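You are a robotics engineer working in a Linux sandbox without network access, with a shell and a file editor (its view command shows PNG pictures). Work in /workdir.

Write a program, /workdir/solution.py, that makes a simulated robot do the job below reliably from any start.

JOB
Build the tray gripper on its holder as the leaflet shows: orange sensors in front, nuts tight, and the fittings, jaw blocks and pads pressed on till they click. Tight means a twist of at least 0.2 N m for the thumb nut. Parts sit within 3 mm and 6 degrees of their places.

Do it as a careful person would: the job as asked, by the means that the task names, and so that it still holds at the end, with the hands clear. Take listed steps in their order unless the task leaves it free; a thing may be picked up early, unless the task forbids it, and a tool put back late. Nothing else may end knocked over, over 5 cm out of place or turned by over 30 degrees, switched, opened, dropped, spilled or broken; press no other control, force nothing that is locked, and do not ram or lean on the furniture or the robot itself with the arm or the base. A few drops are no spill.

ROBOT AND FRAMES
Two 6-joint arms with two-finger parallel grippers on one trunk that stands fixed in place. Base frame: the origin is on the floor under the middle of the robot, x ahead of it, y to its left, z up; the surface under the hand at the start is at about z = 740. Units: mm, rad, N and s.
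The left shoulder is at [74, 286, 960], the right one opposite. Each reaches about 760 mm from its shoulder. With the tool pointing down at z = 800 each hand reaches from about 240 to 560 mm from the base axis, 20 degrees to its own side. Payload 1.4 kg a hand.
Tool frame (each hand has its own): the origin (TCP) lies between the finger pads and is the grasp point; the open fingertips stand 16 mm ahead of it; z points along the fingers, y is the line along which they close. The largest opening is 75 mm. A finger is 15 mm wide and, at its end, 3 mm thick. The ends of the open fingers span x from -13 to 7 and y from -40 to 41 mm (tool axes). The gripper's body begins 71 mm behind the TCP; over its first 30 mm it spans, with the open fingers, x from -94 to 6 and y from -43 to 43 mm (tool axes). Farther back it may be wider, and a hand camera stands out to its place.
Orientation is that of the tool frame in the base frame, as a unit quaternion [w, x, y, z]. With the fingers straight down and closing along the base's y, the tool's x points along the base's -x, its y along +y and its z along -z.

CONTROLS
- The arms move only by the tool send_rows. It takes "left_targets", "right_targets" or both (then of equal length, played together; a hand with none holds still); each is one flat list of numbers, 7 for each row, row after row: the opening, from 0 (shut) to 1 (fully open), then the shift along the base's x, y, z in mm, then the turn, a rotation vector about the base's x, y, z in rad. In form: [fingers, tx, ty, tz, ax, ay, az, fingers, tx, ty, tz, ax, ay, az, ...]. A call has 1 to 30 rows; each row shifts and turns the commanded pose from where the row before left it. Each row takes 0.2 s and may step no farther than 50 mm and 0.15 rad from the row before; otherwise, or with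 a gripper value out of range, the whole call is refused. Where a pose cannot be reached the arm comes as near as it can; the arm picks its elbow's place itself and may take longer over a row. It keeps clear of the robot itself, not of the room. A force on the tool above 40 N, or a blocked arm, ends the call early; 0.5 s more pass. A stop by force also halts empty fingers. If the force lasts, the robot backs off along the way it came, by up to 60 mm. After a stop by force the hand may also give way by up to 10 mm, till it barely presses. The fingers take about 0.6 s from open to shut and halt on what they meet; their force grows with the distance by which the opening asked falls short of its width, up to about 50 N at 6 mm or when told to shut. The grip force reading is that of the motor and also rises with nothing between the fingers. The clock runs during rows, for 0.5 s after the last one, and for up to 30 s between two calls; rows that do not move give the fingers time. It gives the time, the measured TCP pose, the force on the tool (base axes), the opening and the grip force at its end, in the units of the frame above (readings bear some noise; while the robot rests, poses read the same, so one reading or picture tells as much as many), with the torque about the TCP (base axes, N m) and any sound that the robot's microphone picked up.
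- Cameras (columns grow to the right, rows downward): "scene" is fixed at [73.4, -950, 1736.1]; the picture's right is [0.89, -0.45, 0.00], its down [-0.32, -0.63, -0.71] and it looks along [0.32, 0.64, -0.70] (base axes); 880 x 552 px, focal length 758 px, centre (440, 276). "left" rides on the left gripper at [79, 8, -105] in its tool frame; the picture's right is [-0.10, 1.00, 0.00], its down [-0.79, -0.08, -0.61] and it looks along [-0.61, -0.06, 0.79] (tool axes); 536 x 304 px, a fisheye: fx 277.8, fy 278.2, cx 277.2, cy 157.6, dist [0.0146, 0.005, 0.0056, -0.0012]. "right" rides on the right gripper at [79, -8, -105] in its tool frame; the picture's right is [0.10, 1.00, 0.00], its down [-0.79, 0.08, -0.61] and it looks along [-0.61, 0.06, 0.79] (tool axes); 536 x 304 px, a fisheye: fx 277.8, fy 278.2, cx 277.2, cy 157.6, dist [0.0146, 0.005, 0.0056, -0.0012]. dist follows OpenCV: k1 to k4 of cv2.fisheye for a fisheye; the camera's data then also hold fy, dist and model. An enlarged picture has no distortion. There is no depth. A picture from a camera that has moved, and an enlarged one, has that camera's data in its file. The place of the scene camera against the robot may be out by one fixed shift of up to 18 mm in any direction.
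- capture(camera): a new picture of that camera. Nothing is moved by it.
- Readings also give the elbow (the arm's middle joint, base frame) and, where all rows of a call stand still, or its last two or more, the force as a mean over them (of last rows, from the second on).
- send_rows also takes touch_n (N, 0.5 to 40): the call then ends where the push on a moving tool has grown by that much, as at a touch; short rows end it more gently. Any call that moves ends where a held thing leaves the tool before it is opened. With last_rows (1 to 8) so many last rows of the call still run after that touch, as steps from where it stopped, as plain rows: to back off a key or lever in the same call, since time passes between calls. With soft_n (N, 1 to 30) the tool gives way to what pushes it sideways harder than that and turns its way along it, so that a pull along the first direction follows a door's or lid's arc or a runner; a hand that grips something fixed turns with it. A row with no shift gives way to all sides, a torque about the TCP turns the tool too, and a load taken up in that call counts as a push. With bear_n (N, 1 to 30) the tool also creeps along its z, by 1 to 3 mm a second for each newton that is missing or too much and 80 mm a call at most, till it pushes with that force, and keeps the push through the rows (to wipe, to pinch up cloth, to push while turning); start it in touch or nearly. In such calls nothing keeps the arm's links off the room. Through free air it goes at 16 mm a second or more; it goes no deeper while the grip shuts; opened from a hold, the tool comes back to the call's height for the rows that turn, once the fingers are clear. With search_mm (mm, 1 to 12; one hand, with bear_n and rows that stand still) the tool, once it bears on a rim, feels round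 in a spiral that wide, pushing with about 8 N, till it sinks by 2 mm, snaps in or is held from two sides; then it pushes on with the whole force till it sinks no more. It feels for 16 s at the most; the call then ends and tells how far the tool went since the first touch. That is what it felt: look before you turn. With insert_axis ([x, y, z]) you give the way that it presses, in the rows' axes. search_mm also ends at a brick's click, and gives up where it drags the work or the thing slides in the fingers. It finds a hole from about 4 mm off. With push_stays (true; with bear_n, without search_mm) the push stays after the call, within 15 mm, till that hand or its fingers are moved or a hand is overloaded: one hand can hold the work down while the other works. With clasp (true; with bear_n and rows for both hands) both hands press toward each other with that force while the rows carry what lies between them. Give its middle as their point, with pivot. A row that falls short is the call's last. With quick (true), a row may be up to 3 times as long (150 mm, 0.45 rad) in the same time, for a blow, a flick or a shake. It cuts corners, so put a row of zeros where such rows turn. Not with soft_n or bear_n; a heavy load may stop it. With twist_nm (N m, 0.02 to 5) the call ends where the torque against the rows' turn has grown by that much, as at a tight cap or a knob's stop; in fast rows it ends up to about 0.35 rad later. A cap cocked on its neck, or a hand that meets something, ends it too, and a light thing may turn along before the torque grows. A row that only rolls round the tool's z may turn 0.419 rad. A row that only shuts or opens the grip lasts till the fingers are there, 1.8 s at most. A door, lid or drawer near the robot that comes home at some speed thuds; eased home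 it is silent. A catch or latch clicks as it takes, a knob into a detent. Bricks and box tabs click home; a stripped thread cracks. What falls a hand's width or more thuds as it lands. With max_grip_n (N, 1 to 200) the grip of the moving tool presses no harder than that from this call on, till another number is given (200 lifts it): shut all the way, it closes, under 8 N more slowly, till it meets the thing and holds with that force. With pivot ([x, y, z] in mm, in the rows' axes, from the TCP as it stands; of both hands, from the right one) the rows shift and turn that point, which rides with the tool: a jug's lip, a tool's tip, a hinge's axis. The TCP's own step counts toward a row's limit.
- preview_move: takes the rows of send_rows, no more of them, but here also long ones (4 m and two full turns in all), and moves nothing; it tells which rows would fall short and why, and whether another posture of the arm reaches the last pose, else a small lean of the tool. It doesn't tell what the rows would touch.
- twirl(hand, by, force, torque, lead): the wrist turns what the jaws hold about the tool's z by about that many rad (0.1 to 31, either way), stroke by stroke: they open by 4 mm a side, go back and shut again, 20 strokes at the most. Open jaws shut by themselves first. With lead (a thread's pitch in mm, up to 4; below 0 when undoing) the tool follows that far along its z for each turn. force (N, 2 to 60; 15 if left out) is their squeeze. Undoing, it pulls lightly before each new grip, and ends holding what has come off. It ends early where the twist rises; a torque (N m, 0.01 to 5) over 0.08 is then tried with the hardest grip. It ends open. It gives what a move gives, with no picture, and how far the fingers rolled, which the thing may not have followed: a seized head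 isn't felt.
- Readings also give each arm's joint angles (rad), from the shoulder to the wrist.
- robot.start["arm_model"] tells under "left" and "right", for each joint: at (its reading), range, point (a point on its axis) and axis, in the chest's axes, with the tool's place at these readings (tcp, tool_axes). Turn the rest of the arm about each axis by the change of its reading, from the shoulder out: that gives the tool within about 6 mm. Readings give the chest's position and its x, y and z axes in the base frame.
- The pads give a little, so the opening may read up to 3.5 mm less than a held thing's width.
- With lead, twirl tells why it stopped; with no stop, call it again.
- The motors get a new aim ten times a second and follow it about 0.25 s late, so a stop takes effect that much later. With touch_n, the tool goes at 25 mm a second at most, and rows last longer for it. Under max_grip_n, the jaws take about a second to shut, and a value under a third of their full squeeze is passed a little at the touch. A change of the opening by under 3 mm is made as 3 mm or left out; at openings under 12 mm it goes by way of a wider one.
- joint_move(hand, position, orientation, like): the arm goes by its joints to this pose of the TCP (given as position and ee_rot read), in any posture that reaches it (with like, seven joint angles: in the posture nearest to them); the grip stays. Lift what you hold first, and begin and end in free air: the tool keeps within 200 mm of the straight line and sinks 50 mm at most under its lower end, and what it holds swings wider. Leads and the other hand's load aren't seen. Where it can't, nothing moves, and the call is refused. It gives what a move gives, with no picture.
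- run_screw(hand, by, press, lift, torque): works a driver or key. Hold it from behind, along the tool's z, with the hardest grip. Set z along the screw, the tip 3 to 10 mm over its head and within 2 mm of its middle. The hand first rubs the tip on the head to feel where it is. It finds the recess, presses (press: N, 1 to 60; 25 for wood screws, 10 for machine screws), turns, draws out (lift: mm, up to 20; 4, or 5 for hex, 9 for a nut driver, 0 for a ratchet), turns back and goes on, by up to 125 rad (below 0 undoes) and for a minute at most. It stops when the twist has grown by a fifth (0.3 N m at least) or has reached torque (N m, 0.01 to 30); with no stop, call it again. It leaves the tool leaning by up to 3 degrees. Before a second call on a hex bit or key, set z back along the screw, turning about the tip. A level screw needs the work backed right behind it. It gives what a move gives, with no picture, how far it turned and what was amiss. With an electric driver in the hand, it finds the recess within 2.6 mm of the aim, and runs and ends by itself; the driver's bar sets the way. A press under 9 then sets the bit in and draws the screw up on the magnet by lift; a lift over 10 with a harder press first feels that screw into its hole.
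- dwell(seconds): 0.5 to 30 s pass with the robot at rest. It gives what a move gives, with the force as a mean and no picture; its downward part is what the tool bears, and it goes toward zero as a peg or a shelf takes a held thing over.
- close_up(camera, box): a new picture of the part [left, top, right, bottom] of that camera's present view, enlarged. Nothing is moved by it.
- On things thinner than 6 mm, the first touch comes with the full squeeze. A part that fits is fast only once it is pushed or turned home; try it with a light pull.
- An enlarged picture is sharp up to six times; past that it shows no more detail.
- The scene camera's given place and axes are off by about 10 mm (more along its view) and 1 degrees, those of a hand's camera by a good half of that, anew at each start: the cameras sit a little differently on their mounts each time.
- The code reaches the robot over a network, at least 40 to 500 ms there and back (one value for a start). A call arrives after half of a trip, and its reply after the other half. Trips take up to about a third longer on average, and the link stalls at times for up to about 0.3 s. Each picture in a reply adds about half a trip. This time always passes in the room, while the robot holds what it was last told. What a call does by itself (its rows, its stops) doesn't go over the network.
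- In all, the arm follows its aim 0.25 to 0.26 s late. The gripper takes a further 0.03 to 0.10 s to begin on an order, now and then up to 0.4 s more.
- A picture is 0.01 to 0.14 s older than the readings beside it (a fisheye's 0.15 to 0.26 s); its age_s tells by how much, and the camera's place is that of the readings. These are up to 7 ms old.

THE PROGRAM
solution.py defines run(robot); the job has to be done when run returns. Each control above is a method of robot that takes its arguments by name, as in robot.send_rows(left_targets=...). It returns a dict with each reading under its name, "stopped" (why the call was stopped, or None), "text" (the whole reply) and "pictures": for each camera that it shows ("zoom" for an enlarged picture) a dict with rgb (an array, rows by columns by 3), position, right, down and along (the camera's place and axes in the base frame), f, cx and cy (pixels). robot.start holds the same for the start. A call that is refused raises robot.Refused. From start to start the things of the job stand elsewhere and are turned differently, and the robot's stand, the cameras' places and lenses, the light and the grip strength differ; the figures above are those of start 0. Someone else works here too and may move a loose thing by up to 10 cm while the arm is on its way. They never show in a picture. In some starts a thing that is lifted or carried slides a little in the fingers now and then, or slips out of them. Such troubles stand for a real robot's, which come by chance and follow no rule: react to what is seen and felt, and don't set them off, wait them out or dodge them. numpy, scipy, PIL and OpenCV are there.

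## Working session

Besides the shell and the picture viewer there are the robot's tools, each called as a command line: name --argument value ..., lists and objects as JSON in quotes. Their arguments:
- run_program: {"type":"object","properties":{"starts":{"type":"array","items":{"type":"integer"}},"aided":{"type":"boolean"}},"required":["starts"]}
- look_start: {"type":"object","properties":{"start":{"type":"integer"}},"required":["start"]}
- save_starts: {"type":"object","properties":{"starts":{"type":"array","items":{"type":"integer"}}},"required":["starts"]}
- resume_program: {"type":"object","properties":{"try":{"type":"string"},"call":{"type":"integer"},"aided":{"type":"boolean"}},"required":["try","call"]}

Start 0 reads:
clock: 0.0
left_position: [270.0, 45.0, 997.7]
left_ee_rot: [0.001, 0.001, 1.0, 0.001]
left_force: [0.4, 0.4, 0.6]
left_torque: [0.02, 0.06, 0.02]
left_finger_gap: 75.2
left_gripper_force: 0.2
left_joint angles: [0.789, 0.346, 0.0, 1.347, 1.449, 1.573, 0.787]
left_elbow: [137.0, 222.0, 1208.0]
right_position: [319.4, -232.0, 997.7]
right_ee_rot: [0.0, -0.001, 1.0, 0.002]
right_force: [0.6, -0.1, -0.2]
right_torque: [-0.01, -0.03, -0.01]
right_finger_gap: 75.2
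right_gripper_force: 0.1
right_joint angles: [0.218, 0.148, 0.0, 1.595, 1.398, 1.567, 0.216]
right_elbow: [117.9, -287.0, 1221.0]
chest position: [0.0, 0.0, 959.9]
chest axes: [[1.0, 0.0, 0.0], [0.0, 1.0, 0.0], [0.0, 0.0, 1.0]]
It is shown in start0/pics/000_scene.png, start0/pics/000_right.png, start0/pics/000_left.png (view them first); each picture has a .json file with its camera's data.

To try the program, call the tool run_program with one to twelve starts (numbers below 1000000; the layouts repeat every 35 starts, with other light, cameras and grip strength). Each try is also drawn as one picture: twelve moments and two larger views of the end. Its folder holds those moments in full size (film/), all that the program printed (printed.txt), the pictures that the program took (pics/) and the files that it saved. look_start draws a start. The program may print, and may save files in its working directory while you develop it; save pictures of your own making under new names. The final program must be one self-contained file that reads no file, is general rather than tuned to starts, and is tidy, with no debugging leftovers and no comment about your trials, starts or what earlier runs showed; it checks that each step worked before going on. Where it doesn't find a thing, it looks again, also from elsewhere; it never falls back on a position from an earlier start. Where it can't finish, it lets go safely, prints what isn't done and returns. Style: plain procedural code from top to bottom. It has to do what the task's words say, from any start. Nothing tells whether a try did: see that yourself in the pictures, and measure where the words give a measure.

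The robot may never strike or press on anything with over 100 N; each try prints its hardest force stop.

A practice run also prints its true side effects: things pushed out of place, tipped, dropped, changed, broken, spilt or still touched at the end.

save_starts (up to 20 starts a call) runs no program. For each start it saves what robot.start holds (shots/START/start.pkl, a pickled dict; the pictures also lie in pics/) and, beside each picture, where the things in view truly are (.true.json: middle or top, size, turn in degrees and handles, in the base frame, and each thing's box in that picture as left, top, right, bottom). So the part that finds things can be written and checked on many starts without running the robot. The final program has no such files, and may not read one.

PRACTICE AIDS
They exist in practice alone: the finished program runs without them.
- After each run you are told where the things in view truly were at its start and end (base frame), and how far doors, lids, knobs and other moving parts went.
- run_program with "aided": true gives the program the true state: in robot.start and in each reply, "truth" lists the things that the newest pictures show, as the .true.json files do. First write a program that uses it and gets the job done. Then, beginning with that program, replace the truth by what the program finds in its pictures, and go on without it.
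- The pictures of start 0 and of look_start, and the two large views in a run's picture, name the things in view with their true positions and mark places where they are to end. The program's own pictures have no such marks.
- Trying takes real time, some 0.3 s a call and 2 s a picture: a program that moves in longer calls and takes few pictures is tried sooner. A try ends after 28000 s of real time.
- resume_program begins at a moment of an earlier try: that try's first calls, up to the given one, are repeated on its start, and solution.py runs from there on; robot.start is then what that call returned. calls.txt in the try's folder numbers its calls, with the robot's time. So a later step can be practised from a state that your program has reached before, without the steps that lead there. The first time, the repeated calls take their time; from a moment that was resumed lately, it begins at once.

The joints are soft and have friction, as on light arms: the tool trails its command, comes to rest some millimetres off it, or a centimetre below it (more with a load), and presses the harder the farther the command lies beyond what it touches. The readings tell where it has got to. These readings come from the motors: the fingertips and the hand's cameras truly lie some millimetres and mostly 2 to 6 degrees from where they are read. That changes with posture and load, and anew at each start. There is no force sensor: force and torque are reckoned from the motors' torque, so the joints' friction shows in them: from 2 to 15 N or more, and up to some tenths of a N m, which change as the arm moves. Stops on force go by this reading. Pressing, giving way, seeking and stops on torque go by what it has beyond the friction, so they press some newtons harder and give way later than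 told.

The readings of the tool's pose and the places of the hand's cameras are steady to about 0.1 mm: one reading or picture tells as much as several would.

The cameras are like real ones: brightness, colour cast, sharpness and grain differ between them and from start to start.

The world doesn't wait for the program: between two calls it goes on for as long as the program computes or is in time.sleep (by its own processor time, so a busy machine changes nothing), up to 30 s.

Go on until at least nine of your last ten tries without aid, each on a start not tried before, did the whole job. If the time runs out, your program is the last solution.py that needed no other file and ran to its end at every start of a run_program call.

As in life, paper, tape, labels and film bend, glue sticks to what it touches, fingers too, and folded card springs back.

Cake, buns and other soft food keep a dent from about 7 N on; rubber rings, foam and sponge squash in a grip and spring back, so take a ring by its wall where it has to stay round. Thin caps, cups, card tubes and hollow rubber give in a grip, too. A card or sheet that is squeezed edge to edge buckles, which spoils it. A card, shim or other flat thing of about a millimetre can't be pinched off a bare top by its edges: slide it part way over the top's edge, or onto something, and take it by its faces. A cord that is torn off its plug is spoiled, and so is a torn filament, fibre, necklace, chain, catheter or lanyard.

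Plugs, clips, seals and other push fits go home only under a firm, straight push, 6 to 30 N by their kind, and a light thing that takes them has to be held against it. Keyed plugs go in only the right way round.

```bash
cd /workdir; ls -laR . | head -50; cat start0/pics/*.json; nproc; free -g; python3 -c "import cv2, scipy, numpy; print(cv2.__version__, scipy.__version__, numpy.__version__)"
```

```text
.:
total 16
drwxr-xr-x  4 agent agent 4096 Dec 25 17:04 .
drwxr-xr-x 22 root  root  4096 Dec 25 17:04 ..
drwxr-xr-x  2 agent agent 4096 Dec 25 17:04 pics
drwxr-xr-x  3 agent agent 4096 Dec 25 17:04 start0

./pics:
total 8
drwxr-xr-x 2 agent agent 4096 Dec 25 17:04 .
drwxr-xr-x 4 agent agent 4096 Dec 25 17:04 ..

./start0:
total 12
drwxr-xr-x 3 agent agent 4096 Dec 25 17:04 .
drwxr-xr-x 4 agent agent 4096 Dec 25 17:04 ..
drwxr-xr-x 2 agent agent 4096 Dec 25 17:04 pics

./start0/pics:
total 1112
drwxr-xr-x 2 agent agent   4096 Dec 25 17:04 .
drwxr-xr-x 3 agent agent   4096 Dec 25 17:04 ..
-rw-r--r-- 1 agent agent    269 Jan  1  1970 000_left.json
-rw-r--r-- 1 agent agent 228015 Jan  1  1970 000_left.png
-rw-r--r-- 1 agent agent    270 Jan  1  1970 000_right.json
-rw-r--r-- 1 agent agent 218190 Jan  1  1970 000_right.png
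-rw-r--r-- 1 agent agent    196 Jan  1  1970 000_scene.json
-rw-r--r-- 1 agent agent 666705 Jan  1  1970 000_scene.png
{"position": [191.4, 52.3, 1102.2], "right": [0.099, 0.9951, 0.0023], "down": [0.7857, -0.0795, 0.6134], "along": [0.6106, -0.059, -0.7897], "f": 277.8, "cx": 277.2, "cy": 157.6, "fy": 278.2, "dist": [0.0146, 0.005, 0.0056, -0.0012], "model": "fisheye", "age_s": 0.248}{"position": [239.8, -240.8, 1103.0], "right": [-0.0996, 0.9951, 0.0044], "down": [0.7871, 0.0761, 0.6123], "along": [0.6089, 0.0644, -0.7906], "f": 277.8, "cx": 277.2, "cy": 157.6, "fy": 278.2, "dist": [0.0146, 0.005, 0.0056, -0.0012], "model": "fisheye", "age_s": 0.2}{"position": [73.4, -950.0, 1736.1], "right": [0.8932, -0.4496, 0.0], "down": [-0.3155, -0.6267, -0.7125], "along": [0.3203, 0.6365, -0.7016], "f": 758.3, "cx": 440.0, "cy": 276.0, "age_s": 0.051}2
               total        used        free      shared  buff/cache   available
Mem:               3           0           3           0           0           3
Swap:              0           0           0
4.12.0 1.16.1 2.3.5
```

View /workdir/start0/pics/000_scene.png

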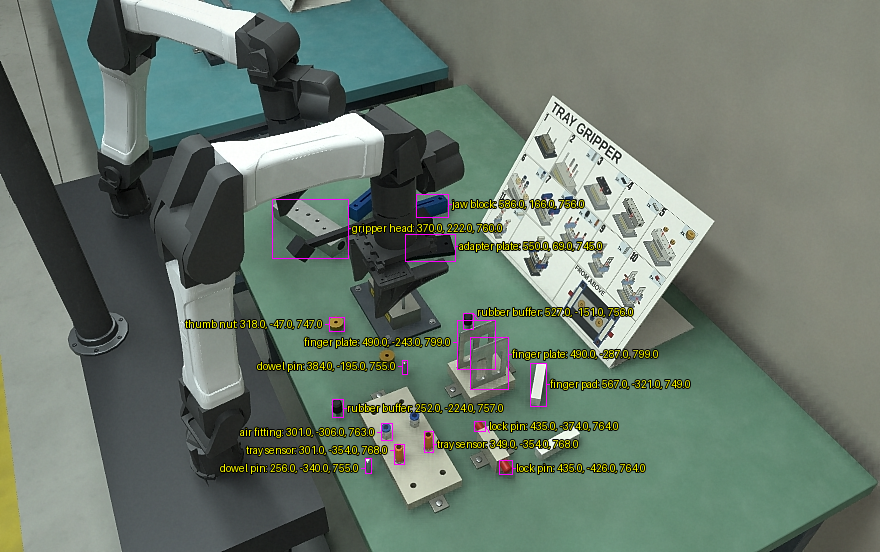

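View /workdir/start0/pics/000_right.png

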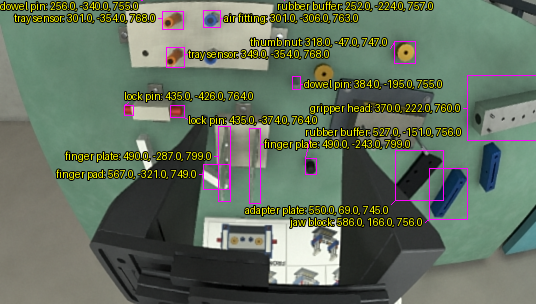

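View /workdir/start0/pics/000_left.png

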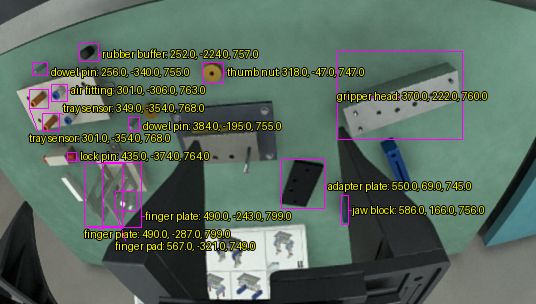

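save_starts --starts '[0,1,2,3,4,5,6,7,8,9,10,11,12,13,14,15,16,17,18,19]'

```text
shots/0: start.pkl, pics/000_scene.true.json, pics/000_right.true.json, pics/000_left.true.json
shots/1: start.pkl, pics/000_scene.true.json, pics/000_right.true.json, pics/000_left.true.json
shots/2: start.pkl, pics/000_scene.true.json, pics/000_right.true.json, pics/000_left.true.json
shots/3: start.pkl, pics/000_scene.true.json, pics/000_right.true.json, pics/000_left.true.json
shots/4: start.pkl, pics/000_scene.true.json, pics/000_right.true.json, pics/000_left.true.json
shots/5: start.pkl, pics/000_scene.true.json, pics/000_right.true.json, pics/000_left.true.json
shots/6: start.pkl, pics/000_scene.true.json, pics/000_right.true.json, pics/000_left.true.json
shots/7: start.pkl, pics/000_scene.true.json, pics/000_right.true.json, pics/000_left.true.json
shots/8: start.pkl, pics/000_scene.true.json, pics/000_right.true.json, pics/000_left.true.json
shots/9: start.pkl, pics/000_scene.true.json, pics/000_right.true.json, pics/000_left.true.json
shots/10: start.pkl, pics/000_scene.true.json, pics/000_right.true.json, pics/000_left.true.json
shots/11: start.pkl, pics/000_scene.true.json, pics/000_right.true.json, pics/000_left.true.json
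shots/12: start.pkl, pics/000_scene.true.json, pics/000_right.true.json, pics/000_left.true.json
shots/13: start.pkl, pics/000_scene.true.json, pics/000_right.true.json, pics/000_left.true.json
shots/14: start.pkl, pics/000_scene.true.json, pics/000_right.true.json, pics/000_left.true.json
shots/15: start.pkl, pics/000_scene.true.json, pics/000_right.true.json, pics/000_left.true.json
shots/16: start.pkl, pics/000_scene.true.json, pics/000_right.true.json, pics/000_left.true.json
shots/17: start.pkl, pics/000_scene.true.json, pics/000_right.true.json, pics/000_left.true.json
shots/18: start.pkl, pics/000_scene.true.json, pics/000_right.true.json, pics/000_left.true.json
shots/19: start.pkl, pics/000_scene.true.json, pics/000_right.true.json, pics/000_left.true.json
```

```bash
cd /workdir; cat > solution.py <<'E'
import numpy as np, cv2
def sv(n,r,k='zoom'):
    p=r['pictures'][k]
    cv2.imwrite(n+'.png',p['rgb'][:,:,::-1])
    print(n,p['rgb'].shape,{a:b for a,b in p.items() if a!='rgb'})
def run(robot):
    print({k:v for k,v in robot.start.items() if k!='pictures'})
    print(dir(robot))
    r=robot.close_up(camera='scene',box=[470,85,730,375]); print(r); sv('leaf',r)
    for i,b in enumerate([[510,100,630,190],[590,160,710,250],[480,160,600,250],[570,220,690,310],[480,220,600,310],[540,270,660,360]]):
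        sv('leaf%d'%i,robot.close_up(camera='scene',box=b))
    for i,b in enumerate([[340,270,480,360],[350,380,500,520],[430,300,570,410],[450,400,590,490],[260,180,400,270],[380,180,520,270]]):
        sv('part%d'%i,robot.close_up(camera='scene',box=b))
E
```

```text
(no output)
```

run_program --starts '[0]' --aided true

```text
start 0: the program ran to its end; ended at 5 s after 13 calls; force stops 0; side effects: none; picture: runs/002_start0/film.png
truly, at the start (base frame, mm): adapter plate middle [550.0, 69.0, 745.0], turned 164.0 degrees; gripper head middle [370.0, 222.0, 760.0], turned 110.0 degrees; dowel pin middle [256.0, -340.0, 755.0], turned 124.0 degrees; finger plate middle [490.0, -243.0, 799.0], turned -90.0 degrees; lock pin middle [435.0, -374.0, 764.0], turned 90.0 degrees; tray sensor middle [301.0, -354.0, 768.0], turned -90.0 degrees; rubber buffer middle [252.0, -224.0, 757.0], turned -43.0 degrees; dowel pin middle [384.0, -195.0, 755.0], turned 56.0 degrees; finger plate middle [490.0, -287.0, 799.0], turned -90.0 degrees; lock pin middle [435.0, -426.0, 764.0], turned 90.0 degrees; tray sensor middle [349.0, -354.0, 768.0], turned -90.0 degrees; rubber buffer middle [527.0, -151.0, 756.0], turned -81.0 degrees; thumb nut middle [318.0, -47.0, 747.0], turned -47.0 degrees; air fitting middle [301.0, -306.0, 763.0], turned -90.0 degrees; jaw block middle [586.0, 166.0, 756.0], turned -90.0 degrees; finger pad middle [567.0, -321.0, 749.0], turned 140.0 degrees
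truly, at the end (base frame, mm): adapter plate middle [550.0, 69.0, 745.0], turned 164.0 degrees; gripper head middle [370.0, 222.0, 760.0], turned 110.0 degrees; dowel pin middle [256.0, -340.0, 755.0], turned 124.0 degrees; finger plate middle [490.0, -243.0, 799.0], turned -90.0 degrees; lock pin middle [435.0, -374.0, 764.0], turned 90.0 degrees; tray sensor middle [301.0, -354.0, 768.0], turned -90.0 degrees; rubber buffer middle [252.0, -224.0, 757.0], turned -43.0 degrees; dowel pin middle [384.0, -195.0, 755.0], turned 56.0 degrees; finger plate middle [490.0, -287.0, 799.0], turned -90.0 degrees; lock pin middle [435.0, -426.0, 764.0], turned 90.0 degrees; tray sensor middle [349.0, -354.0, 768.0], turned -90.0 degrees; rubber buffer middle [527.0, -151.0, 756.0], turned -81.0 degrees; thumb nut middle [318.0, -47.0, 747.0], turned -47.0 degrees; air fitting middle [301.0, -306.0, 763.0], turned -90.0 degrees; jaw block middle [586.0, 166.0, 756.0], turned -90.0 degrees; finger pad middle [567.0, -321.0, 749.0], turned 140.0 degrees
1736.1]), 'right': array([ 0.8932, -0.4496,  0.    ]), 'down': array([-0.3155, -0.6267, -0.7125]), 'along': array([ 0.3203,  0.6365, -0.7016]), 'f': 4650.9, 'cx': -173.3, 'cy': 711.5, 'age_s': 0.026}
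leaf3 (552, 880, 3) {'position': array([  73.4, -950. , 1736.1]), 'right': array([ 0.8932, -0.4496,  0.    ]), 'down': array([-0.3155, -0.6267, -0.7125]), 'along': array([ 0.3203,  0.6365, -0.7016]), 'f': 4650.9, 'cx': -725.3, 'cy': 343.5, 'age_s': 0.029}
leaf4 (552, 880, 3) {'position': array([  73.4, -950. , 1736.1]), 'right': array([ 0.8932, -0.4496,  0.    ]), 'down': array([-0.3155, -0.6267, -0.7125]), 'along': array([ 0.3203,  0.6365, -0.7016]), 'f': 4650.9, 'cx': -173.3, 'cy': 343.5, 'age_s': 0.042}
leaf5 (552, 880, 3) {'position': array([  73.4, -950. , 1736.1]), 'right': array([ 0.8932, -0.4496,  0.    ]), 'down': array([-0.3155, -0.6267, -0.7125]), 'along': array([ 0.3203,  0.6365, -0.7016]), 'f': 4650.9, 'cx': -541.3, 'cy': 36.8, 'age_s': 0.044}
part0 (552, 880, 3) {'position': array([  73.4, -950. , 1736.1]), 'right': array([ 0.8932, -0.4496,  0.    ]), 'down': array([-0.3155, -0.6267, -0.7125]), 'along': array([ 0.3203,  0.6365, -0.7016]), 'f': 4650.9, 'cx': 624.0, 'cy': 36.8, 'age_s': 0.024}
part1 (552, 880, 3) {'position': array([  73.4, -950. , 1736.1]), 'right': array([ 0.8932, -0.4496,  0.    ]), 'down': array([-0.3155, -0.6267, -0.7125]), 'along': array([ 0.3203,  0.6365, -0.7016]), 'f': 2989.9, 'cx': 499.1, 'cy': -410.1, 'age_s': 0.026}
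part2 (552, 880, 3) {'position': array([  73.4, -950. , 1736.1]), 'right': array([ 0.8932, -0.4496,  0.    ]), 'down': array([-0.3155, -0.6267, -0.7125]), 'along': array([ 0.3203,  0.6365, -0.7016]), 'f': 3805.3, 'cx': 138.9, 'cy': -120.4, 'age_s': 0.039}
part3 (552, 880, 3) {'position': array([  73.4, -950. , 1736.1]), 'right': array([ 0.8932, -0.4496,  0.    ]), 'down': array([-0.3155, -0.6267, -0.7125]), 'along': array([ 0.3203,  0.6365, -0.7016]), 'f': 4650.9, 'cx': -50.7, 'cy': -760.5, 'age_s': 0.032}
part4 (552, 880, 3) {'position': array([  73.4, -950. , 1736.1]), 'right': array([ 0.8932, -0.4496,  0.    ]), 'down': array([-0.3155, -0.6267, -0.7125]), 'along': array([ 0.3203,  0.6365, -0.7016]), 'f': 4650.9, 'cx': 1114.7, 'cy': 588.8, 'age_s': 0.051}
part5 (552, 880, 3) {'position': array([  73.4, -950. , 1736.1]), 'right': array([ 0.8932, -0.4496,  0.    ]), 'down': array([-0.3155, -0.6267, -0.7125]), 'along': array([ 0.3203,  0.6365, -0.7016]), 'f': 4650.9, 'cx': 378.7, 'cy': 588.8, 'age_s': 0.041}
```

```bash
cd /workdir; ls -R runs | head -80; cat runs/002_start0/printed.txt | cut -c1-6000 | head -20; cat runs/002_start0/calls.txt; cat shots/0/pics/000_scene.true.json
```

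```text
runs:
002_start0

runs/002_start0:
calls.txt
film
film.png
leaf.png
leaf0.png
leaf1.png
leaf2.png
leaf3.png
leaf4.png
leaf5.png
part0.png
part1.png
part2.png
part3.png
part4.png
part5.png
pics
printed.txt
solution.py

runs/002_start0/film:
00_0s.png
01_0s.png
02_0s.png
03_0s.png
04_0s.png
05_0s.png
06_5s.png
07_5s.png
08_5s.png
09_5s.png
10_5s.png
11_5s.png

runs/002_start0/pics:
000_left.json
000_left.png
000_right.json
000_right.png
000_scene.json
000_scene.png
001_zoom.json
001_zoom.png
002_zoom.json
002_zoom.png
003_zoom.json
003_zoom.png
004_zoom.json
004_zoom.png
005_zoom.json
005_zoom.png
006_zoom.json
006_zoom.png
007_zoom.json
007_zoom.png
008_zoom.json
008_zoom.png
009_zoom.json
009_zoom.png
010_zoom.json
010_zoom.png
011_zoom.json
011_zoom.png
012_zoom.json
012_zoom.png
013_zoom.json
013_zoom.png
{'stopped': None, 'text': 'clock: 0.0\nleft_position: [270.0, 45.0, 997.7]\nleft_ee_rot: [0.001, 0.001, 1.0, 0.001]\nleft_force: [0.4, 0.4, 0.6]\nleft_torque: [0.02, 0.06, 0.02]\nleft_finger_gap: 75.2\nleft_gripper_force: 0.2\nleft_joint angles: [0.789, 0.346, 0.0, 1.347, 1.449, 1.573, 0.787]\nleft_elbow: [137.0, 222.0, 1208.0]\nright_position: [319.4, -232.0, 997.7]\nright_ee_rot: [0.0, -0.001, 1.0, 0.002]\nright_force: [0.6, -0.1, -0.2]\nright_torque: [-0.01, -0.03, -0.01]\nright_finger_gap: 75.2\nright_gripper_force: 0.1\nright_joint angles: [0.218, 0.148, 0.0, 1.595, 1.398, 1.567, 0.216]\nright_elbow: [117.9, -287.0, 1221.0]\nchest position: [0.0, 0.0, 959.9]\nchest axes: [[1.0, 0.0, 0.0], [0.0, 1.0, 0.0], [0.0, 0.0, 1.0]]', 'clock': 0.0, 'left_position': [270.0, 45.0, 997.7], 'left_ee_rot': [0.001, 0.001, 1.0, 0.001], 'left_force': [0.4, 0.4, 0.6], 'left_torque': [0.02, 0.06, 0.02], 'left_finger_gap': 75.2, 'left_gripper_force': 0.2, 'left_joint angles':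 [0.789, 0.346, 0.0, 1.347, 1.449, 1.573, 0.787], 'left_elbow': [137.0, 222.0, 1208.0], 'right_position': [319.4, -232.0, 997.7], 'right_ee_rot': [0.0, -0.001, 1.0, 0.002], 'right_force': [0.6, -0.1, -0.2], 'right_torque': [-0.01, -0.03, -0.01], 'right_finger_gap': 75.2, 'right_gripper_force': 0.1, 'right_joint angles': [0.218, 0.148, 0.0, 1.595, 1.398, 1.567, 0.216], 'right_elbow': [117.9, -287.0, 1221.0], 'chest position': [0.0, 0.0, 959.9], 'chest axes': [[1.0, 0.0, 0.0], [0.0, 1.0, 0.0], [0.0, 0.0, 1.0]], 'truth': [{'name': 'adapter plate', 'centre': [550.0, 69.0, 745.0], 'size': [110.0, 52.0, 10.0], 'yaw': 164.0, 'tilt': 0, 'foot_top_z': [740.0, 750.0]}, {'name': 'gripper head', 'centre': [370.0, 222.0, 760.0], 'size': [180.0, 52.0, 41.0], 'yaw': 110.0, 'tilt': 0, 'foot_top_z': [740.0, 781.0]}, {'name': 'dowel pin', 'centre': [256.0, -340.0, 755.0], 'size': [8.0, 8.0, 31.0], 'yaw': 124.0, 'tilt': 0, 'foot_top_z': [740.0, 771.0]}, {'name': 'finger plate', 'centre': [490.0, -243.0, 799.0], 'size': [4.0, 64.0, 110.0], 'yaw': -90.0, 'tilt': 2, 'foot_top_z': [744.0, 854.0]}, {'name': 'lock pin', 'centre': [435.0, -374.0, 764.0], 'size': [14.0, 14.0, 41.0], 'yaw': 90.0, 'tilt': 92, 'foot_top_z': [756.0, 771.0]}, {'name': 'tray sensor', 'centre': [301.0, -354.0, 768.0], 'size': [16.0, 14.0, 47.0], 'yaw': -90.0, 'tilt': 0, 'foot_top_z': [745.0, 792.0]}, {'name': 'rubber buffer', 'centre': [252.0, -224.0, 757.0], 'size': [16.0, 16.0, 33.0], 'yaw': -43.0, 'tilt': 0, 'foot_top_z': [740.0, 773.0]}, {'name': 'dowel pin', 'centre': [384.0, -195.0, 755.0], 'size': [8.0, 8.0, 31.0], 'yaw': 56.0, 'tilt': 0, 'foot_top_z': [740.0, 771.0]}, {'name': 'finger plate', 'centre': [490.0, -287.0, 799.0], 'size': [4.0, 64.0, 110.0], 'yaw': -90.0, 'tilt': 2, 'foot_top_z': [744.0, 854.0]}, {'name':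 'lock pin', 'centre': [435.0, -426.0, 764.0], 'size': [14.0, 14.0, 41.0], 'yaw': 90.0, 'tilt': 92, 'foot_top_z': [756.0, 771.0]}, {'name': 'tray sensor', 'centre': [349.0, -354.0, 768.0], 'size': [16.0, 14.0, 47.0], 'yaw': -90.0, 'tilt': 0, 'foot_top_z': [745.0, 792.0]}, {'name': 'rubber buffer', 'centre': [527.0, -151.0, 756.0], 'size': [16.0, 16.0, 33.0], 'yaw': -81.0, 'tilt': 0, 'foot_top_z': [740.0, 773.0]}, {'name': 'thumb nut', 'centre': [318.0, -47.0, 747.0], 'size': [26.0, 26.0, 15.0], 'yaw': -47.0, 'tilt': 0, 'foot_top_z': [740.0, 755.0]}, {'name': 'air fitting', 'centre': [301.0, -306.0, 763.0], 'size': [17.0, 15.0, 34.0], 'yaw': -90.0, 'tilt': 0, 'foot_top_z': [746.0, 780.0]}, {'name': 'jaw block', 'centre': [586.0, 166.0, 756.0], 'size': [24.0, 116.0, 32.0], 'yaw': -90.0, 'tilt': 0, 'foot_top_z': [740.0, 772.0]}, {'name': 'finger pad', 'centre': [567.0, -321.0, 749.0], 'size': [16.0, 74.0, 19.0], 'yaw': 140.0, 'tilt': 0, 'foot_top_z': [740.0, 759.0]}], 'arm_model': {'left': {'at': [0.78871, 0.34558, 0.0, 1.34739, 1.4481, 1.57324, 0.78662], 'range': [[-2.58309, 3.01942], [-1.53589, 2.05949], [0.0, 0.0], [0.03491, 3.05433], [-1.53589, 1.53589], [0.03491, 3.10669], [-2.05949, 2.05949]], 'point': [[60.0, 300.0, -40.9], [74.1, 285.8, 0.0], [74.1, 285.8, 0.0], [137.1, 222.4, 248.4], [313.6, 44.6, 278.1], [341.5, 16.6, 204.1], [313.7, 44.7, 168.8]], 'axis': [[0.0, 0.0, -1.0], [0.7095, 0.7047, 0.0], [0.0, 0.0, 0.0], [0.7095, 0.7047, 0.0], [0.7095, 0.7047, 0.0], [0.7047, -0.7095, 0.0006], [-0.0021, -0.0013, 1.0]], 'slides': [False, False, False, False, False, False, False], 'tcp': [270.0, 44.9, 37.7], 'tool_axes': [[-1.0, 0.0021, -0.0021], [0.0021, 1.0, 0.0014], [0.0021, 0.0013, -1.0]]}, 'right': {'at': [0.21852, 0.14853, 0.0, 1.59488, 1.39749, 1.56731, 0.21677], 'range':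 [[-2.58309, 3.01942], [-1.53589, 2.05949], [0.0, 0.0], [0.03491, 3.05433], [-1.53589, 1.53589], [0.03491, 3.10669], [-2.05949, 2.05949]], 'point': [[60.0, -300.0, -40.9], [79.5, -295.6, 0.0], [79.5, -295.6, 0.0], [117.6, -287.2, 261.1], [363.3, -232.6, 278.1], [401.9, -224.1, 204.1], [363.4, -232.5, 168.8]], 'axis': [[0.0, 0.0, 1.0], [-0.2168, 0.9762, 0.0], [0.0, 0.0, 0.0], [-0.2168, 0.9762, 0.0], [-0.2168, 0.9762, 0.0], [-0.9762, -0.2168, -0.0006], [-0.0001, 0.0036, -1.0]], 'slides': [False, False, False, False, False, False, False], 'tcp': [319.4, -232.1, 37.8], 'tool_axes': [[-1.0, -0.0018, 0.0001], [-0.0018, 1.0, 0.0036], [-0.0001, 0.0036, -1.0]]}}}
['Refused', '__class__', '__delattr__', '__dict__', '__dir__', '__doc__', '__eq__', '__firstlineno__', '__format__', '__ge__', '__getattr__', '__getattribute__', '__getstate__', '__gt__', '__hash__', '__init__', '__init_subclass__', '__le__', '__lt__', '__module__', '__ne__', '__new__', '__reduce__', '__reduce_ex__', '__repr__', '__setattr__', '__sizeof__', '__static_attributes__', '__str__', '__subclasshook__', '__weakref__', '_answer', '_n', 'start']
{'stopped': None, 'text': '1.90 times; it has an f, cx and cy of its own', '1.90 times; it has an f, cx and cy of its own': '', 'truth': [{'name': 'adapter plate', 'centre': [550.0, 69.0, 745.0], 'size': [110.0, 52.0, 10.0], 'yaw': 164.0, 'tilt': 0, 'foot_top_z': [740.0, 750.0]}, {'name': 'gripper head', 'centre': [370.0, 222.0, 760.0], 'size': [180.0, 52.0, 41.0], 'yaw': 110.0, 'tilt': 0, 'foot_top_z': [740.0, 781.0]}, {'name': 'dowel pin', 'centre': [256.0, -340.0, 755.0], 'size': [8.0, 8.0, 31.0], 'yaw': 124.0, 'tilt': 0, 'foot_top_z': [740.0, 771.0]}, {'name': 'finger plate', 'centre': [490.0, -243.0, 799.0], 'size': [4.0, 64.0, 110.0], 'yaw': -90.0, 'tilt': 2, 'foot_top_z':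 [744.0, 854.0]}, {'name': 'lock pin', 'centre': [435.0, -374.0, 764.0], 'size': [14.0, 14.0, 41.0], 'yaw': 90.0, 'tilt': 92, 'foot_top_z': [756.0, 771.0]}, {'name': 'tray sensor', 'centre': [301.0, -354.0, 768.0], 'size': [16.0, 14.0, 47.0], 'yaw': -90.0, 'tilt': 0, 'foot_top_z': [745.0, 792.0]}, {'name': 'rubber buffer', 'centre': [252.0, -224.0, 757.0], 'size': [16.0, 16.0, 33.0], 'yaw': -43.0, 'tilt': 0, 'foot_top_z': [740.0, 773.0]}, {'name': 'dowel pin', 'centre': [384.0, -195.0, 755.0], 'size': [8.0, 8.0, 31.0], 'yaw': 56.0, 'tilt': 0, 'foot_top_z': [740.0, 771.0]}, {'name': 'finger plate', 'centre': [490.0, -287.0, 799.0], 'size': [4.0, 64.0, 110.0], 'yaw': -90.0, 'tilt': 2, 'foot_top_z': [744.0, 854.0]}, {'name': 'lock pin', 'centre': [435.0, -426.0, 764.0], 'size': [14.0, 14.0, 41.0], 'yaw': 90.0, 'tilt': 92, 'foot_top_z': [756.0, 771.0]}, {'name': 'tray sensor', 'centre': [349.0, -354.0, 768.0], 'size': [16.0, 14.0, 47.0], 'yaw': -90.0, 'tilt': 0, 'foot_top_z': [745.0, 792.0]}, {'name': 'rubber buffer', 'centre': [527.0, -151.0, 756.0], 'size': [16.0, 16.0, 33.0], 'yaw': -81.0, 'tilt': 0, 'foot_top_z': [740.0, 773.0]}, {'name': 'thumb nut', 'centre': [318.0, -47.0, 747.0], 'size': [26.0, 26.0, 15.0], 'yaw': -47.0, 'tilt': 0, 'foot_top_z': [740.0, 755.0]}, {'name': 'air fitting', 'centre': [301.0, -306.0, 763.0], 'size': [17.0, 15.0, 34.0], 'yaw': -90.0, 'tilt': 0, 'foot_top_z': [746.0, 780.0]}, {'name': 'jaw block', 'centre': [586.0, 166.0, 756.0], 'size': [24.0, 116.0, 32.0], 'yaw': -90.0, 'tilt': 0, 'foot_top_z': [740.0, 772.0]}, {'name': 'finger pad', 'centre': [567.0, -321.0, 749.0], 'size': [16.0, 74.0, 19.0], 'yaw': 140.0, 'tilt': 0, 'foot_top_z': [740.0, 759.0]}], 'pictures': {'zoom': {'position': array([  73.4, -950. , 1736.1]), 'right': array([ 0.8932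, -0.4496,  0.    ]), 'down': array([-0.3155, -0.6267, -0.7125]), 'along': array([ 0.3203,  0.6365, -0.7016]), 'f': 1443.4, 'cx': 135.4, 'cy': 363.6, 'age_s': 0.054, 'rgb': array([[[ 76, 128, 131],
        [ 84, 138, 140],
        [ 85, 141, 142],
        ...,
        [140, 142, 128],
        [140, 145, 130],
        [141, 144, 131]],

       [[ 89, 137, 140],
        [ 91, 140, 143],
        [ 85, 135, 138],
        ...,
        [140, 143, 129],
        [141, 143, 130],
        [142, 145, 132]],

       [[ 70, 113, 115],
        [ 64, 106, 108],
1 0.2 s close_up
2 0.6 s close_up
3 0.9 s close_up
4 1.3 s close_up
5 1.7 s close_up
6 2.1 s close_up
7 2.4 s close_up
8 2.8 s close_up
9 3.2 s close_up
10 3.6 s close_up
11 3.9 s close_up
12 4.3 s close_up
13 4.7 s close_up
{"time_s": 0.0, "things": [{"name": "adapter plate", "centre": [550.0, 69.0, 745.0], "size": [110.0, 52.0, 10.0], "yaw": 164.0, "tilt": 0, "foot_top_z": [740.0, 750.0], "box": [405, 234, 455, 261]}, {"name": "gripper head", "centre": [370.0, 222.0, 760.0], "size": [180.0, 52.0, 41.0], "yaw": 110.0, "tilt": 0, "foot_top_z": [740.0, 781.0], "box": [272, 199, 348, 258]}, {"name": "dowel pin", "centre": [256.0, -340.0, 755.0], "size": [8.0, 8.0, 31.0], "yaw": 124.0, "tilt": 0, "foot_top_z": [740.0, 771.0], "box": [365, 458, 371, 473]}, {"name": "finger plate", "centre": [490.0, -243.0, 799.0], "size": [4.0, 64.0, 110.0], "yaw": -90.0, "tilt": 2, "foot_top_z": [744.0, 854.0], "box": [457, 320, 495, 369]}, {"name": "lock pin", "centre": [435.0, -374.0, 764.0], "size": [14.0, 14.0, 41.0], "yaw": 90.0, "tilt": 92, "foot_top_z": [756.0, 771.0], "box": [474, 421, 485, 431]}, {"name": "tray sensor", "centre": [301.0, -354.0, 768.0], "size": [16.0, 14.0, 47.0], "yaw": -90.0, "tilt": 0, "foot_top_z": [745.0, 792.0], "box":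 [394, 444, 404, 464]}, {"name": "rubber buffer", "centre": [252.0, -224.0, 757.0], "size": [16.0, 16.0, 33.0], "yaw": -43.0, "tilt": 0, "foot_top_z": [740.0, 773.0], "box": [332, 399, 343, 417]}, {"name": "dowel pin", "centre": [384.0, -195.0, 755.0], "size": [8.0, 8.0, 31.0], "yaw": 56.0, "tilt": 0, "foot_top_z": [740.0, 771.0], "box": [402, 360, 407, 374]}, {"name": "finger plate", "centre": [490.0, -287.0, 799.0], "size": [4.0, 64.0, 110.0], "yaw": -90.0, "tilt": 2, "foot_top_z": [744.0, 854.0], "box": [470, 337, 508, 389]}, {"name": "lock pin", "centre": [435.0, -426.0, 764.0], "size": [14.0, 14.0, 41.0], "yaw": 90.0, "tilt": 92, "foot_top_z": [756.0, 771.0], "box": [499, 460, 512, 474]}, {"name": "tray sensor", "centre": [349.0, -354.0, 768.0], "size": [16.0, 14.0, 47.0], "yaw": -90.0, "tilt": 0, "foot_top_z": [745.0, 792.0], "box": [424, 431, 433, 452]}, {"name": "rubber buffer", "centre": [527.0, -151.0, 756.0], "size": [16.0, 16.0, 33.0], "yaw": -81.0, "tilt": 0, "foot_top_z": [740.0, 773.0], "box": [463, 313, 473, 329]}, {"name": "thumb nut", "centre": [318.0, -47.0, 747.0], "size": [26.0, 26.0, 15.0], "yaw": -47.0, "tilt": 0, "foot_top_z": [740.0, 755.0], "box": [329, 317, 344, 331]}, {"name": "air fitting", "centre": [301.0, -306.0, 763.0], "size": [17.0, 15.0, 34.0], "yaw": -90.0, "tilt": 0, "foot_top_z": [746.0, 780.0], "box": [381, 423, 392, 440]}, {"name": "jaw block", "centre": [586.0, 166.0, 756.0], "size": [24.0, 116.0, 32.0], "yaw": -90.0, "tilt": 0, "foot_top_z": [740.0, 772.0], "box": [416, 194, 448, 217]}, {"name": "finger pad", "centre": [567.0, -321.0, 749.0], "size": [16.0, 74.0, 19.0], "yaw": 140.0, "tilt": 0, "foot_top_z": [740.0, 759.0], "box": [530, 363, 546, 406]}]}
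```

View /workdir/runs/002_start0/leaf.png

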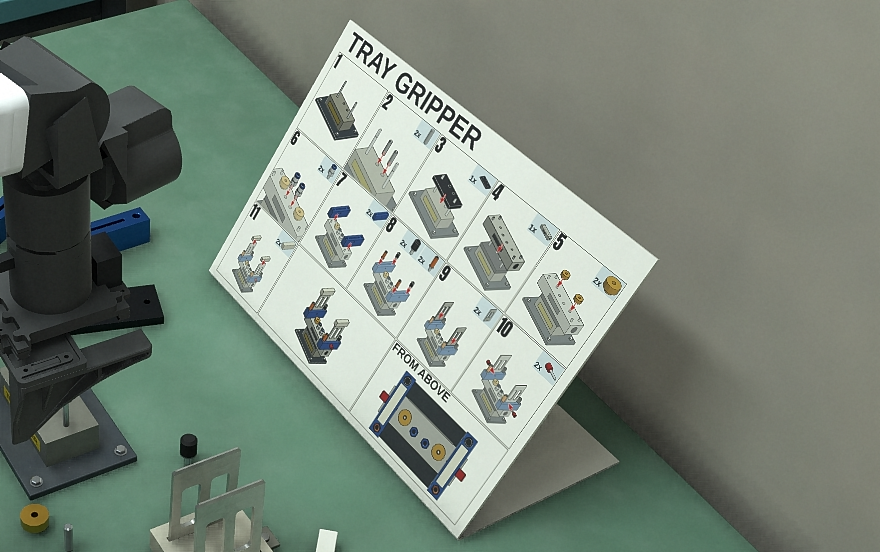

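View /workdir/runs/002_start0/leaf0.png

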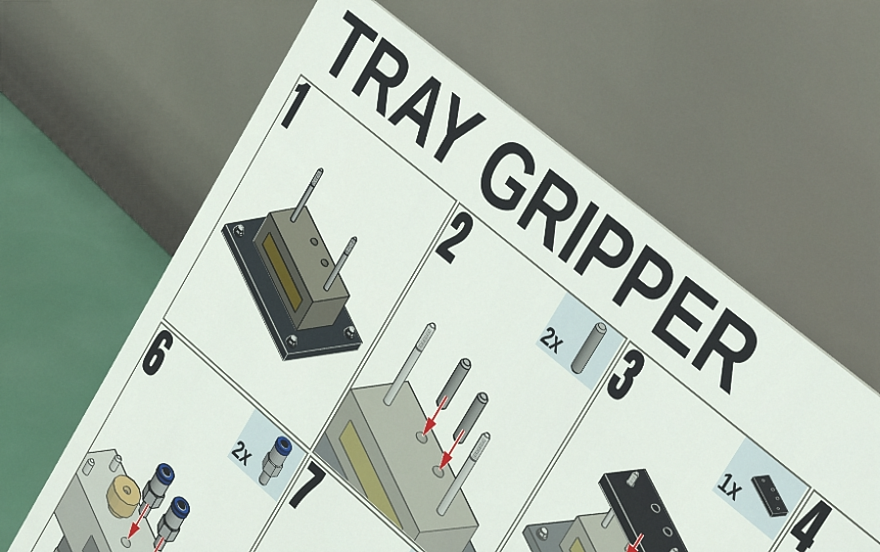

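View /workdir/runs/002_start0/leaf1.png

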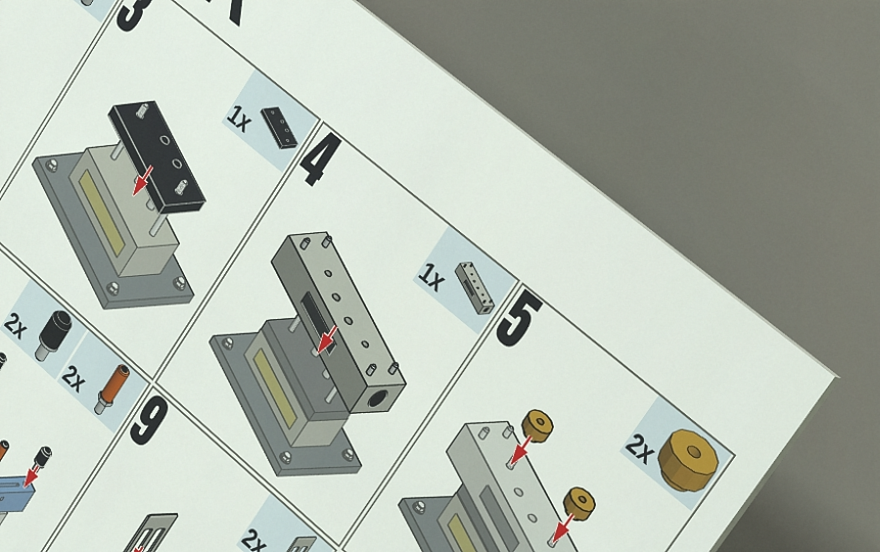

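```bash
cd /workdir; cat > solution.py <<'E'
import numpy as np, cv2
def run(robot):
    for y in range(90,370,70):
        for x in (470,590):
            robot.close_up(camera='scene',box=[x,y,x+140,y+88])
E
```

```text
(no output)
```

run_program --starts '[0]'

```text
start 0: the program ran to its end; ended at 3 s after 8 calls; force stops 0; side effects: none; picture: runs/003_start0/film.png
truly, at the start (base frame, mm): adapter plate middle [550.0, 69.0, 745.0], turned 164.0 degrees; gripper head middle [370.0, 222.0, 760.0], turned 110.0 degrees; dowel pin middle [256.0, -340.0, 755.0], turned 124.0 degrees; finger plate middle [490.0, -243.0, 799.0], turned -90.0 degrees; lock pin middle [435.0, -374.0, 764.0], turned 90.0 degrees; tray sensor middle [301.0, -354.0, 768.0], turned -90.0 degrees; rubber buffer middle [252.0, -224.0, 757.0], turned -43.0 degrees; dowel pin middle [384.0, -195.0, 755.0], turned 56.0 degrees; finger plate middle [490.0, -287.0, 799.0], turned -90.0 degrees; lock pin middle [435.0, -426.0, 764.0], turned 90.0 degrees; tray sensor middle [349.0, -354.0, 768.0], turned -90.0 degrees; rubber buffer middle [527.0, -151.0, 756.0], turned -81.0 degrees; thumb nut middle [318.0, -47.0, 747.0], turned -47.0 degrees; air fitting middle [301.0, -306.0, 763.0], turned -90.0 degrees; jaw block middle [586.0, 166.0, 756.0], turned -90.0 degrees; finger pad middle [567.0, -321.0, 749.0], turned 140.0 degrees
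truly, at the end (base frame, mm): adapter plate middle [550.0, 69.0, 745.0], turned 164.0 degrees; gripper head middle [370.0, 222.0, 760.0], turned 110.0 degrees; dowel pin middle [256.0, -340.0, 755.0], turned 124.0 degrees; finger plate middle [490.0, -243.0, 799.0], turned -90.0 degrees; lock pin middle [435.0, -374.0, 764.0], turned 90.0 degrees; tray sensor middle [301.0, -354.0, 768.0], turned -90.0 degrees; rubber buffer middle [252.0, -224.0, 757.0], turned -43.0 degrees; dowel pin middle [384.0, -195.0, 755.0], turned 56.0 degrees; finger plate middle [490.0, -287.0, 799.0], turned -90.0 degrees; lock pin middle [435.0, -426.0, 764.0], turned 90.0 degrees; tray sensor middle [349.0, -354.0, 768.0], turned -90.0 degrees; rubber buffer middle [527.0, -151.0, 756.0], turned -81.0 degrees; thumb nut middle [318.0, -47.0, 747.0], turned -47.0 degrees; air fitting middle [301.0, -306.0, 763.0], turned -90.0 degrees; jaw block middle [586.0, 166.0, 756.0], turned -90.0 degrees; finger pad middle [567.0, -321.0, 749.0], turned 140.0 degrees
```

View /workdir/runs/002_start0/part1.png

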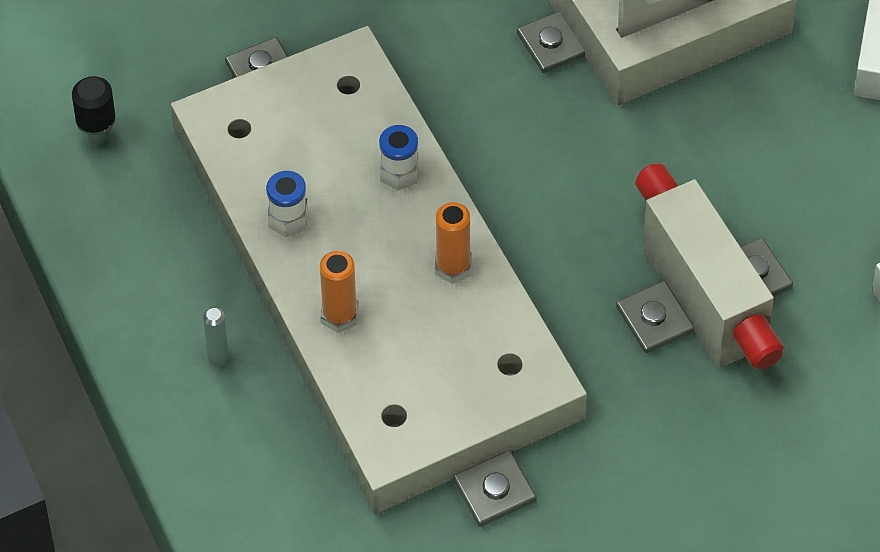

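View /workdir/runs/002_start0/part2.png

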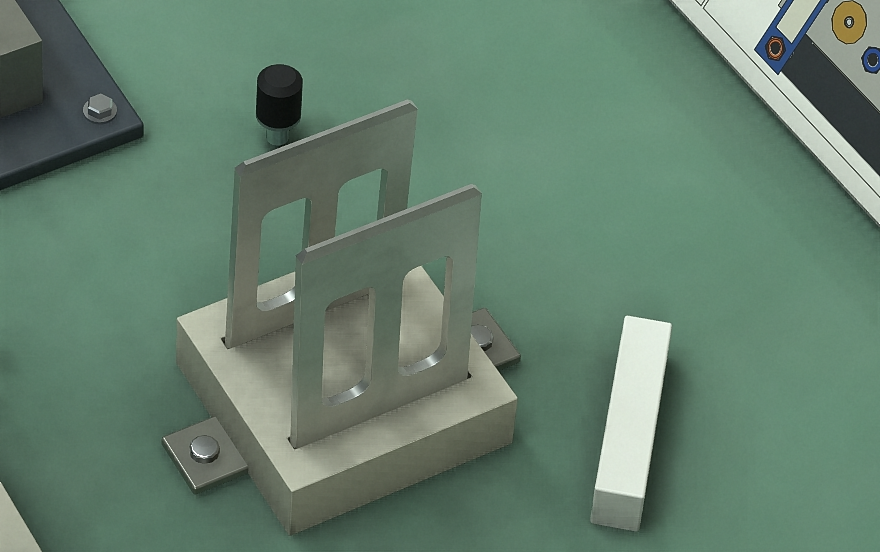

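View /workdir/runs/002_start0/part3.png

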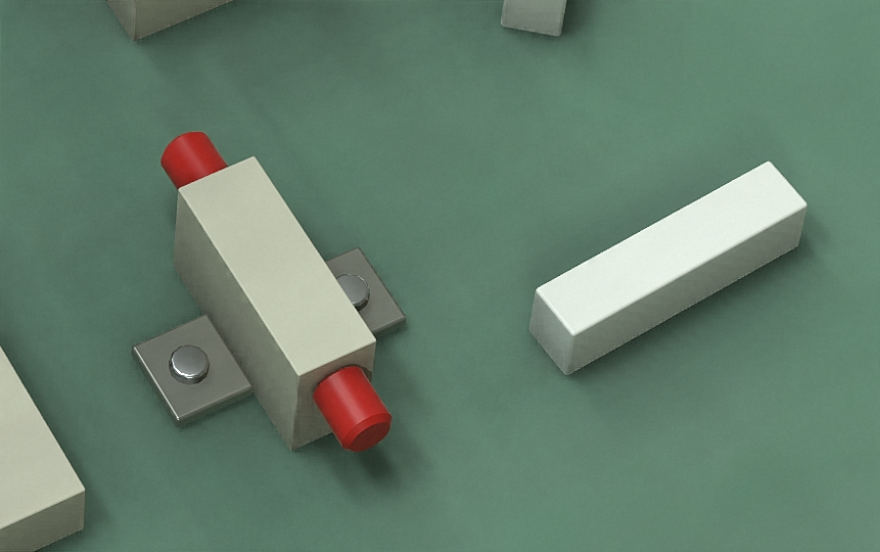

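```bash
cd /workdir; mkdir -p dev tmp; cat > dev/leaf.py <<'E'
import cv2, json, glob, numpy as np
# corners in leaf.png (f=1443.4,cx=135.4,cy=363.6)
c=np.array([[350,20],[657,260],[457,537],[209,271]],float)
n=(c-[135.4,363.6])/1443.4
W,H=2400,1800
Hm=cv2.getPerspectiveTransform(np.float32([[0,0],[W,0],[W,H],[0,H]]),np.float32(n))
out=np.zeros((H,W,3),np.uint8)
for f in sorted(glob.glob('runs/003_start0/pics/*zoom.png')):
    j=json.load(open(f[:-3]+'json')); K=np.array([[j['f'],0,j['cx']],[0,j['f'],j['cy']],[0,0,1]])
    im=cv2.imread(f)
    w=cv2.warpPerspective(im,K@Hm,(W,H),flags=cv2.WARP_INVERSE_MAP|cv2.INTER_CUBIC)
    m=cv2.warpPerspective(np.full(im.shape[:2],255,np.uint8),K@Hm,(W,H),flags=cv2.WARP_INVERSE_MAP)
    m=cv2.erode(m,np.ones((9,9)))==255
    out[m]=w[m]
cv2.imwrite('tmp/leaf.png',cv2.resize(out,(1600,1200),interpolation=cv2.INTER_AREA))
cv2.imwrite('tmp/leafA.png',out[650:1250,0:1450])
cv2.imwrite('tmp/leafB.png',out[650:1250,1400:])
cv2.imwrite('tmp/leafC.png',out[1200:,0:1450])
cv2.imwrite('tmp/leafD.png',out[1200:,1400:])
E
python3 dev/leaf.py
```

```text
(no output)
```

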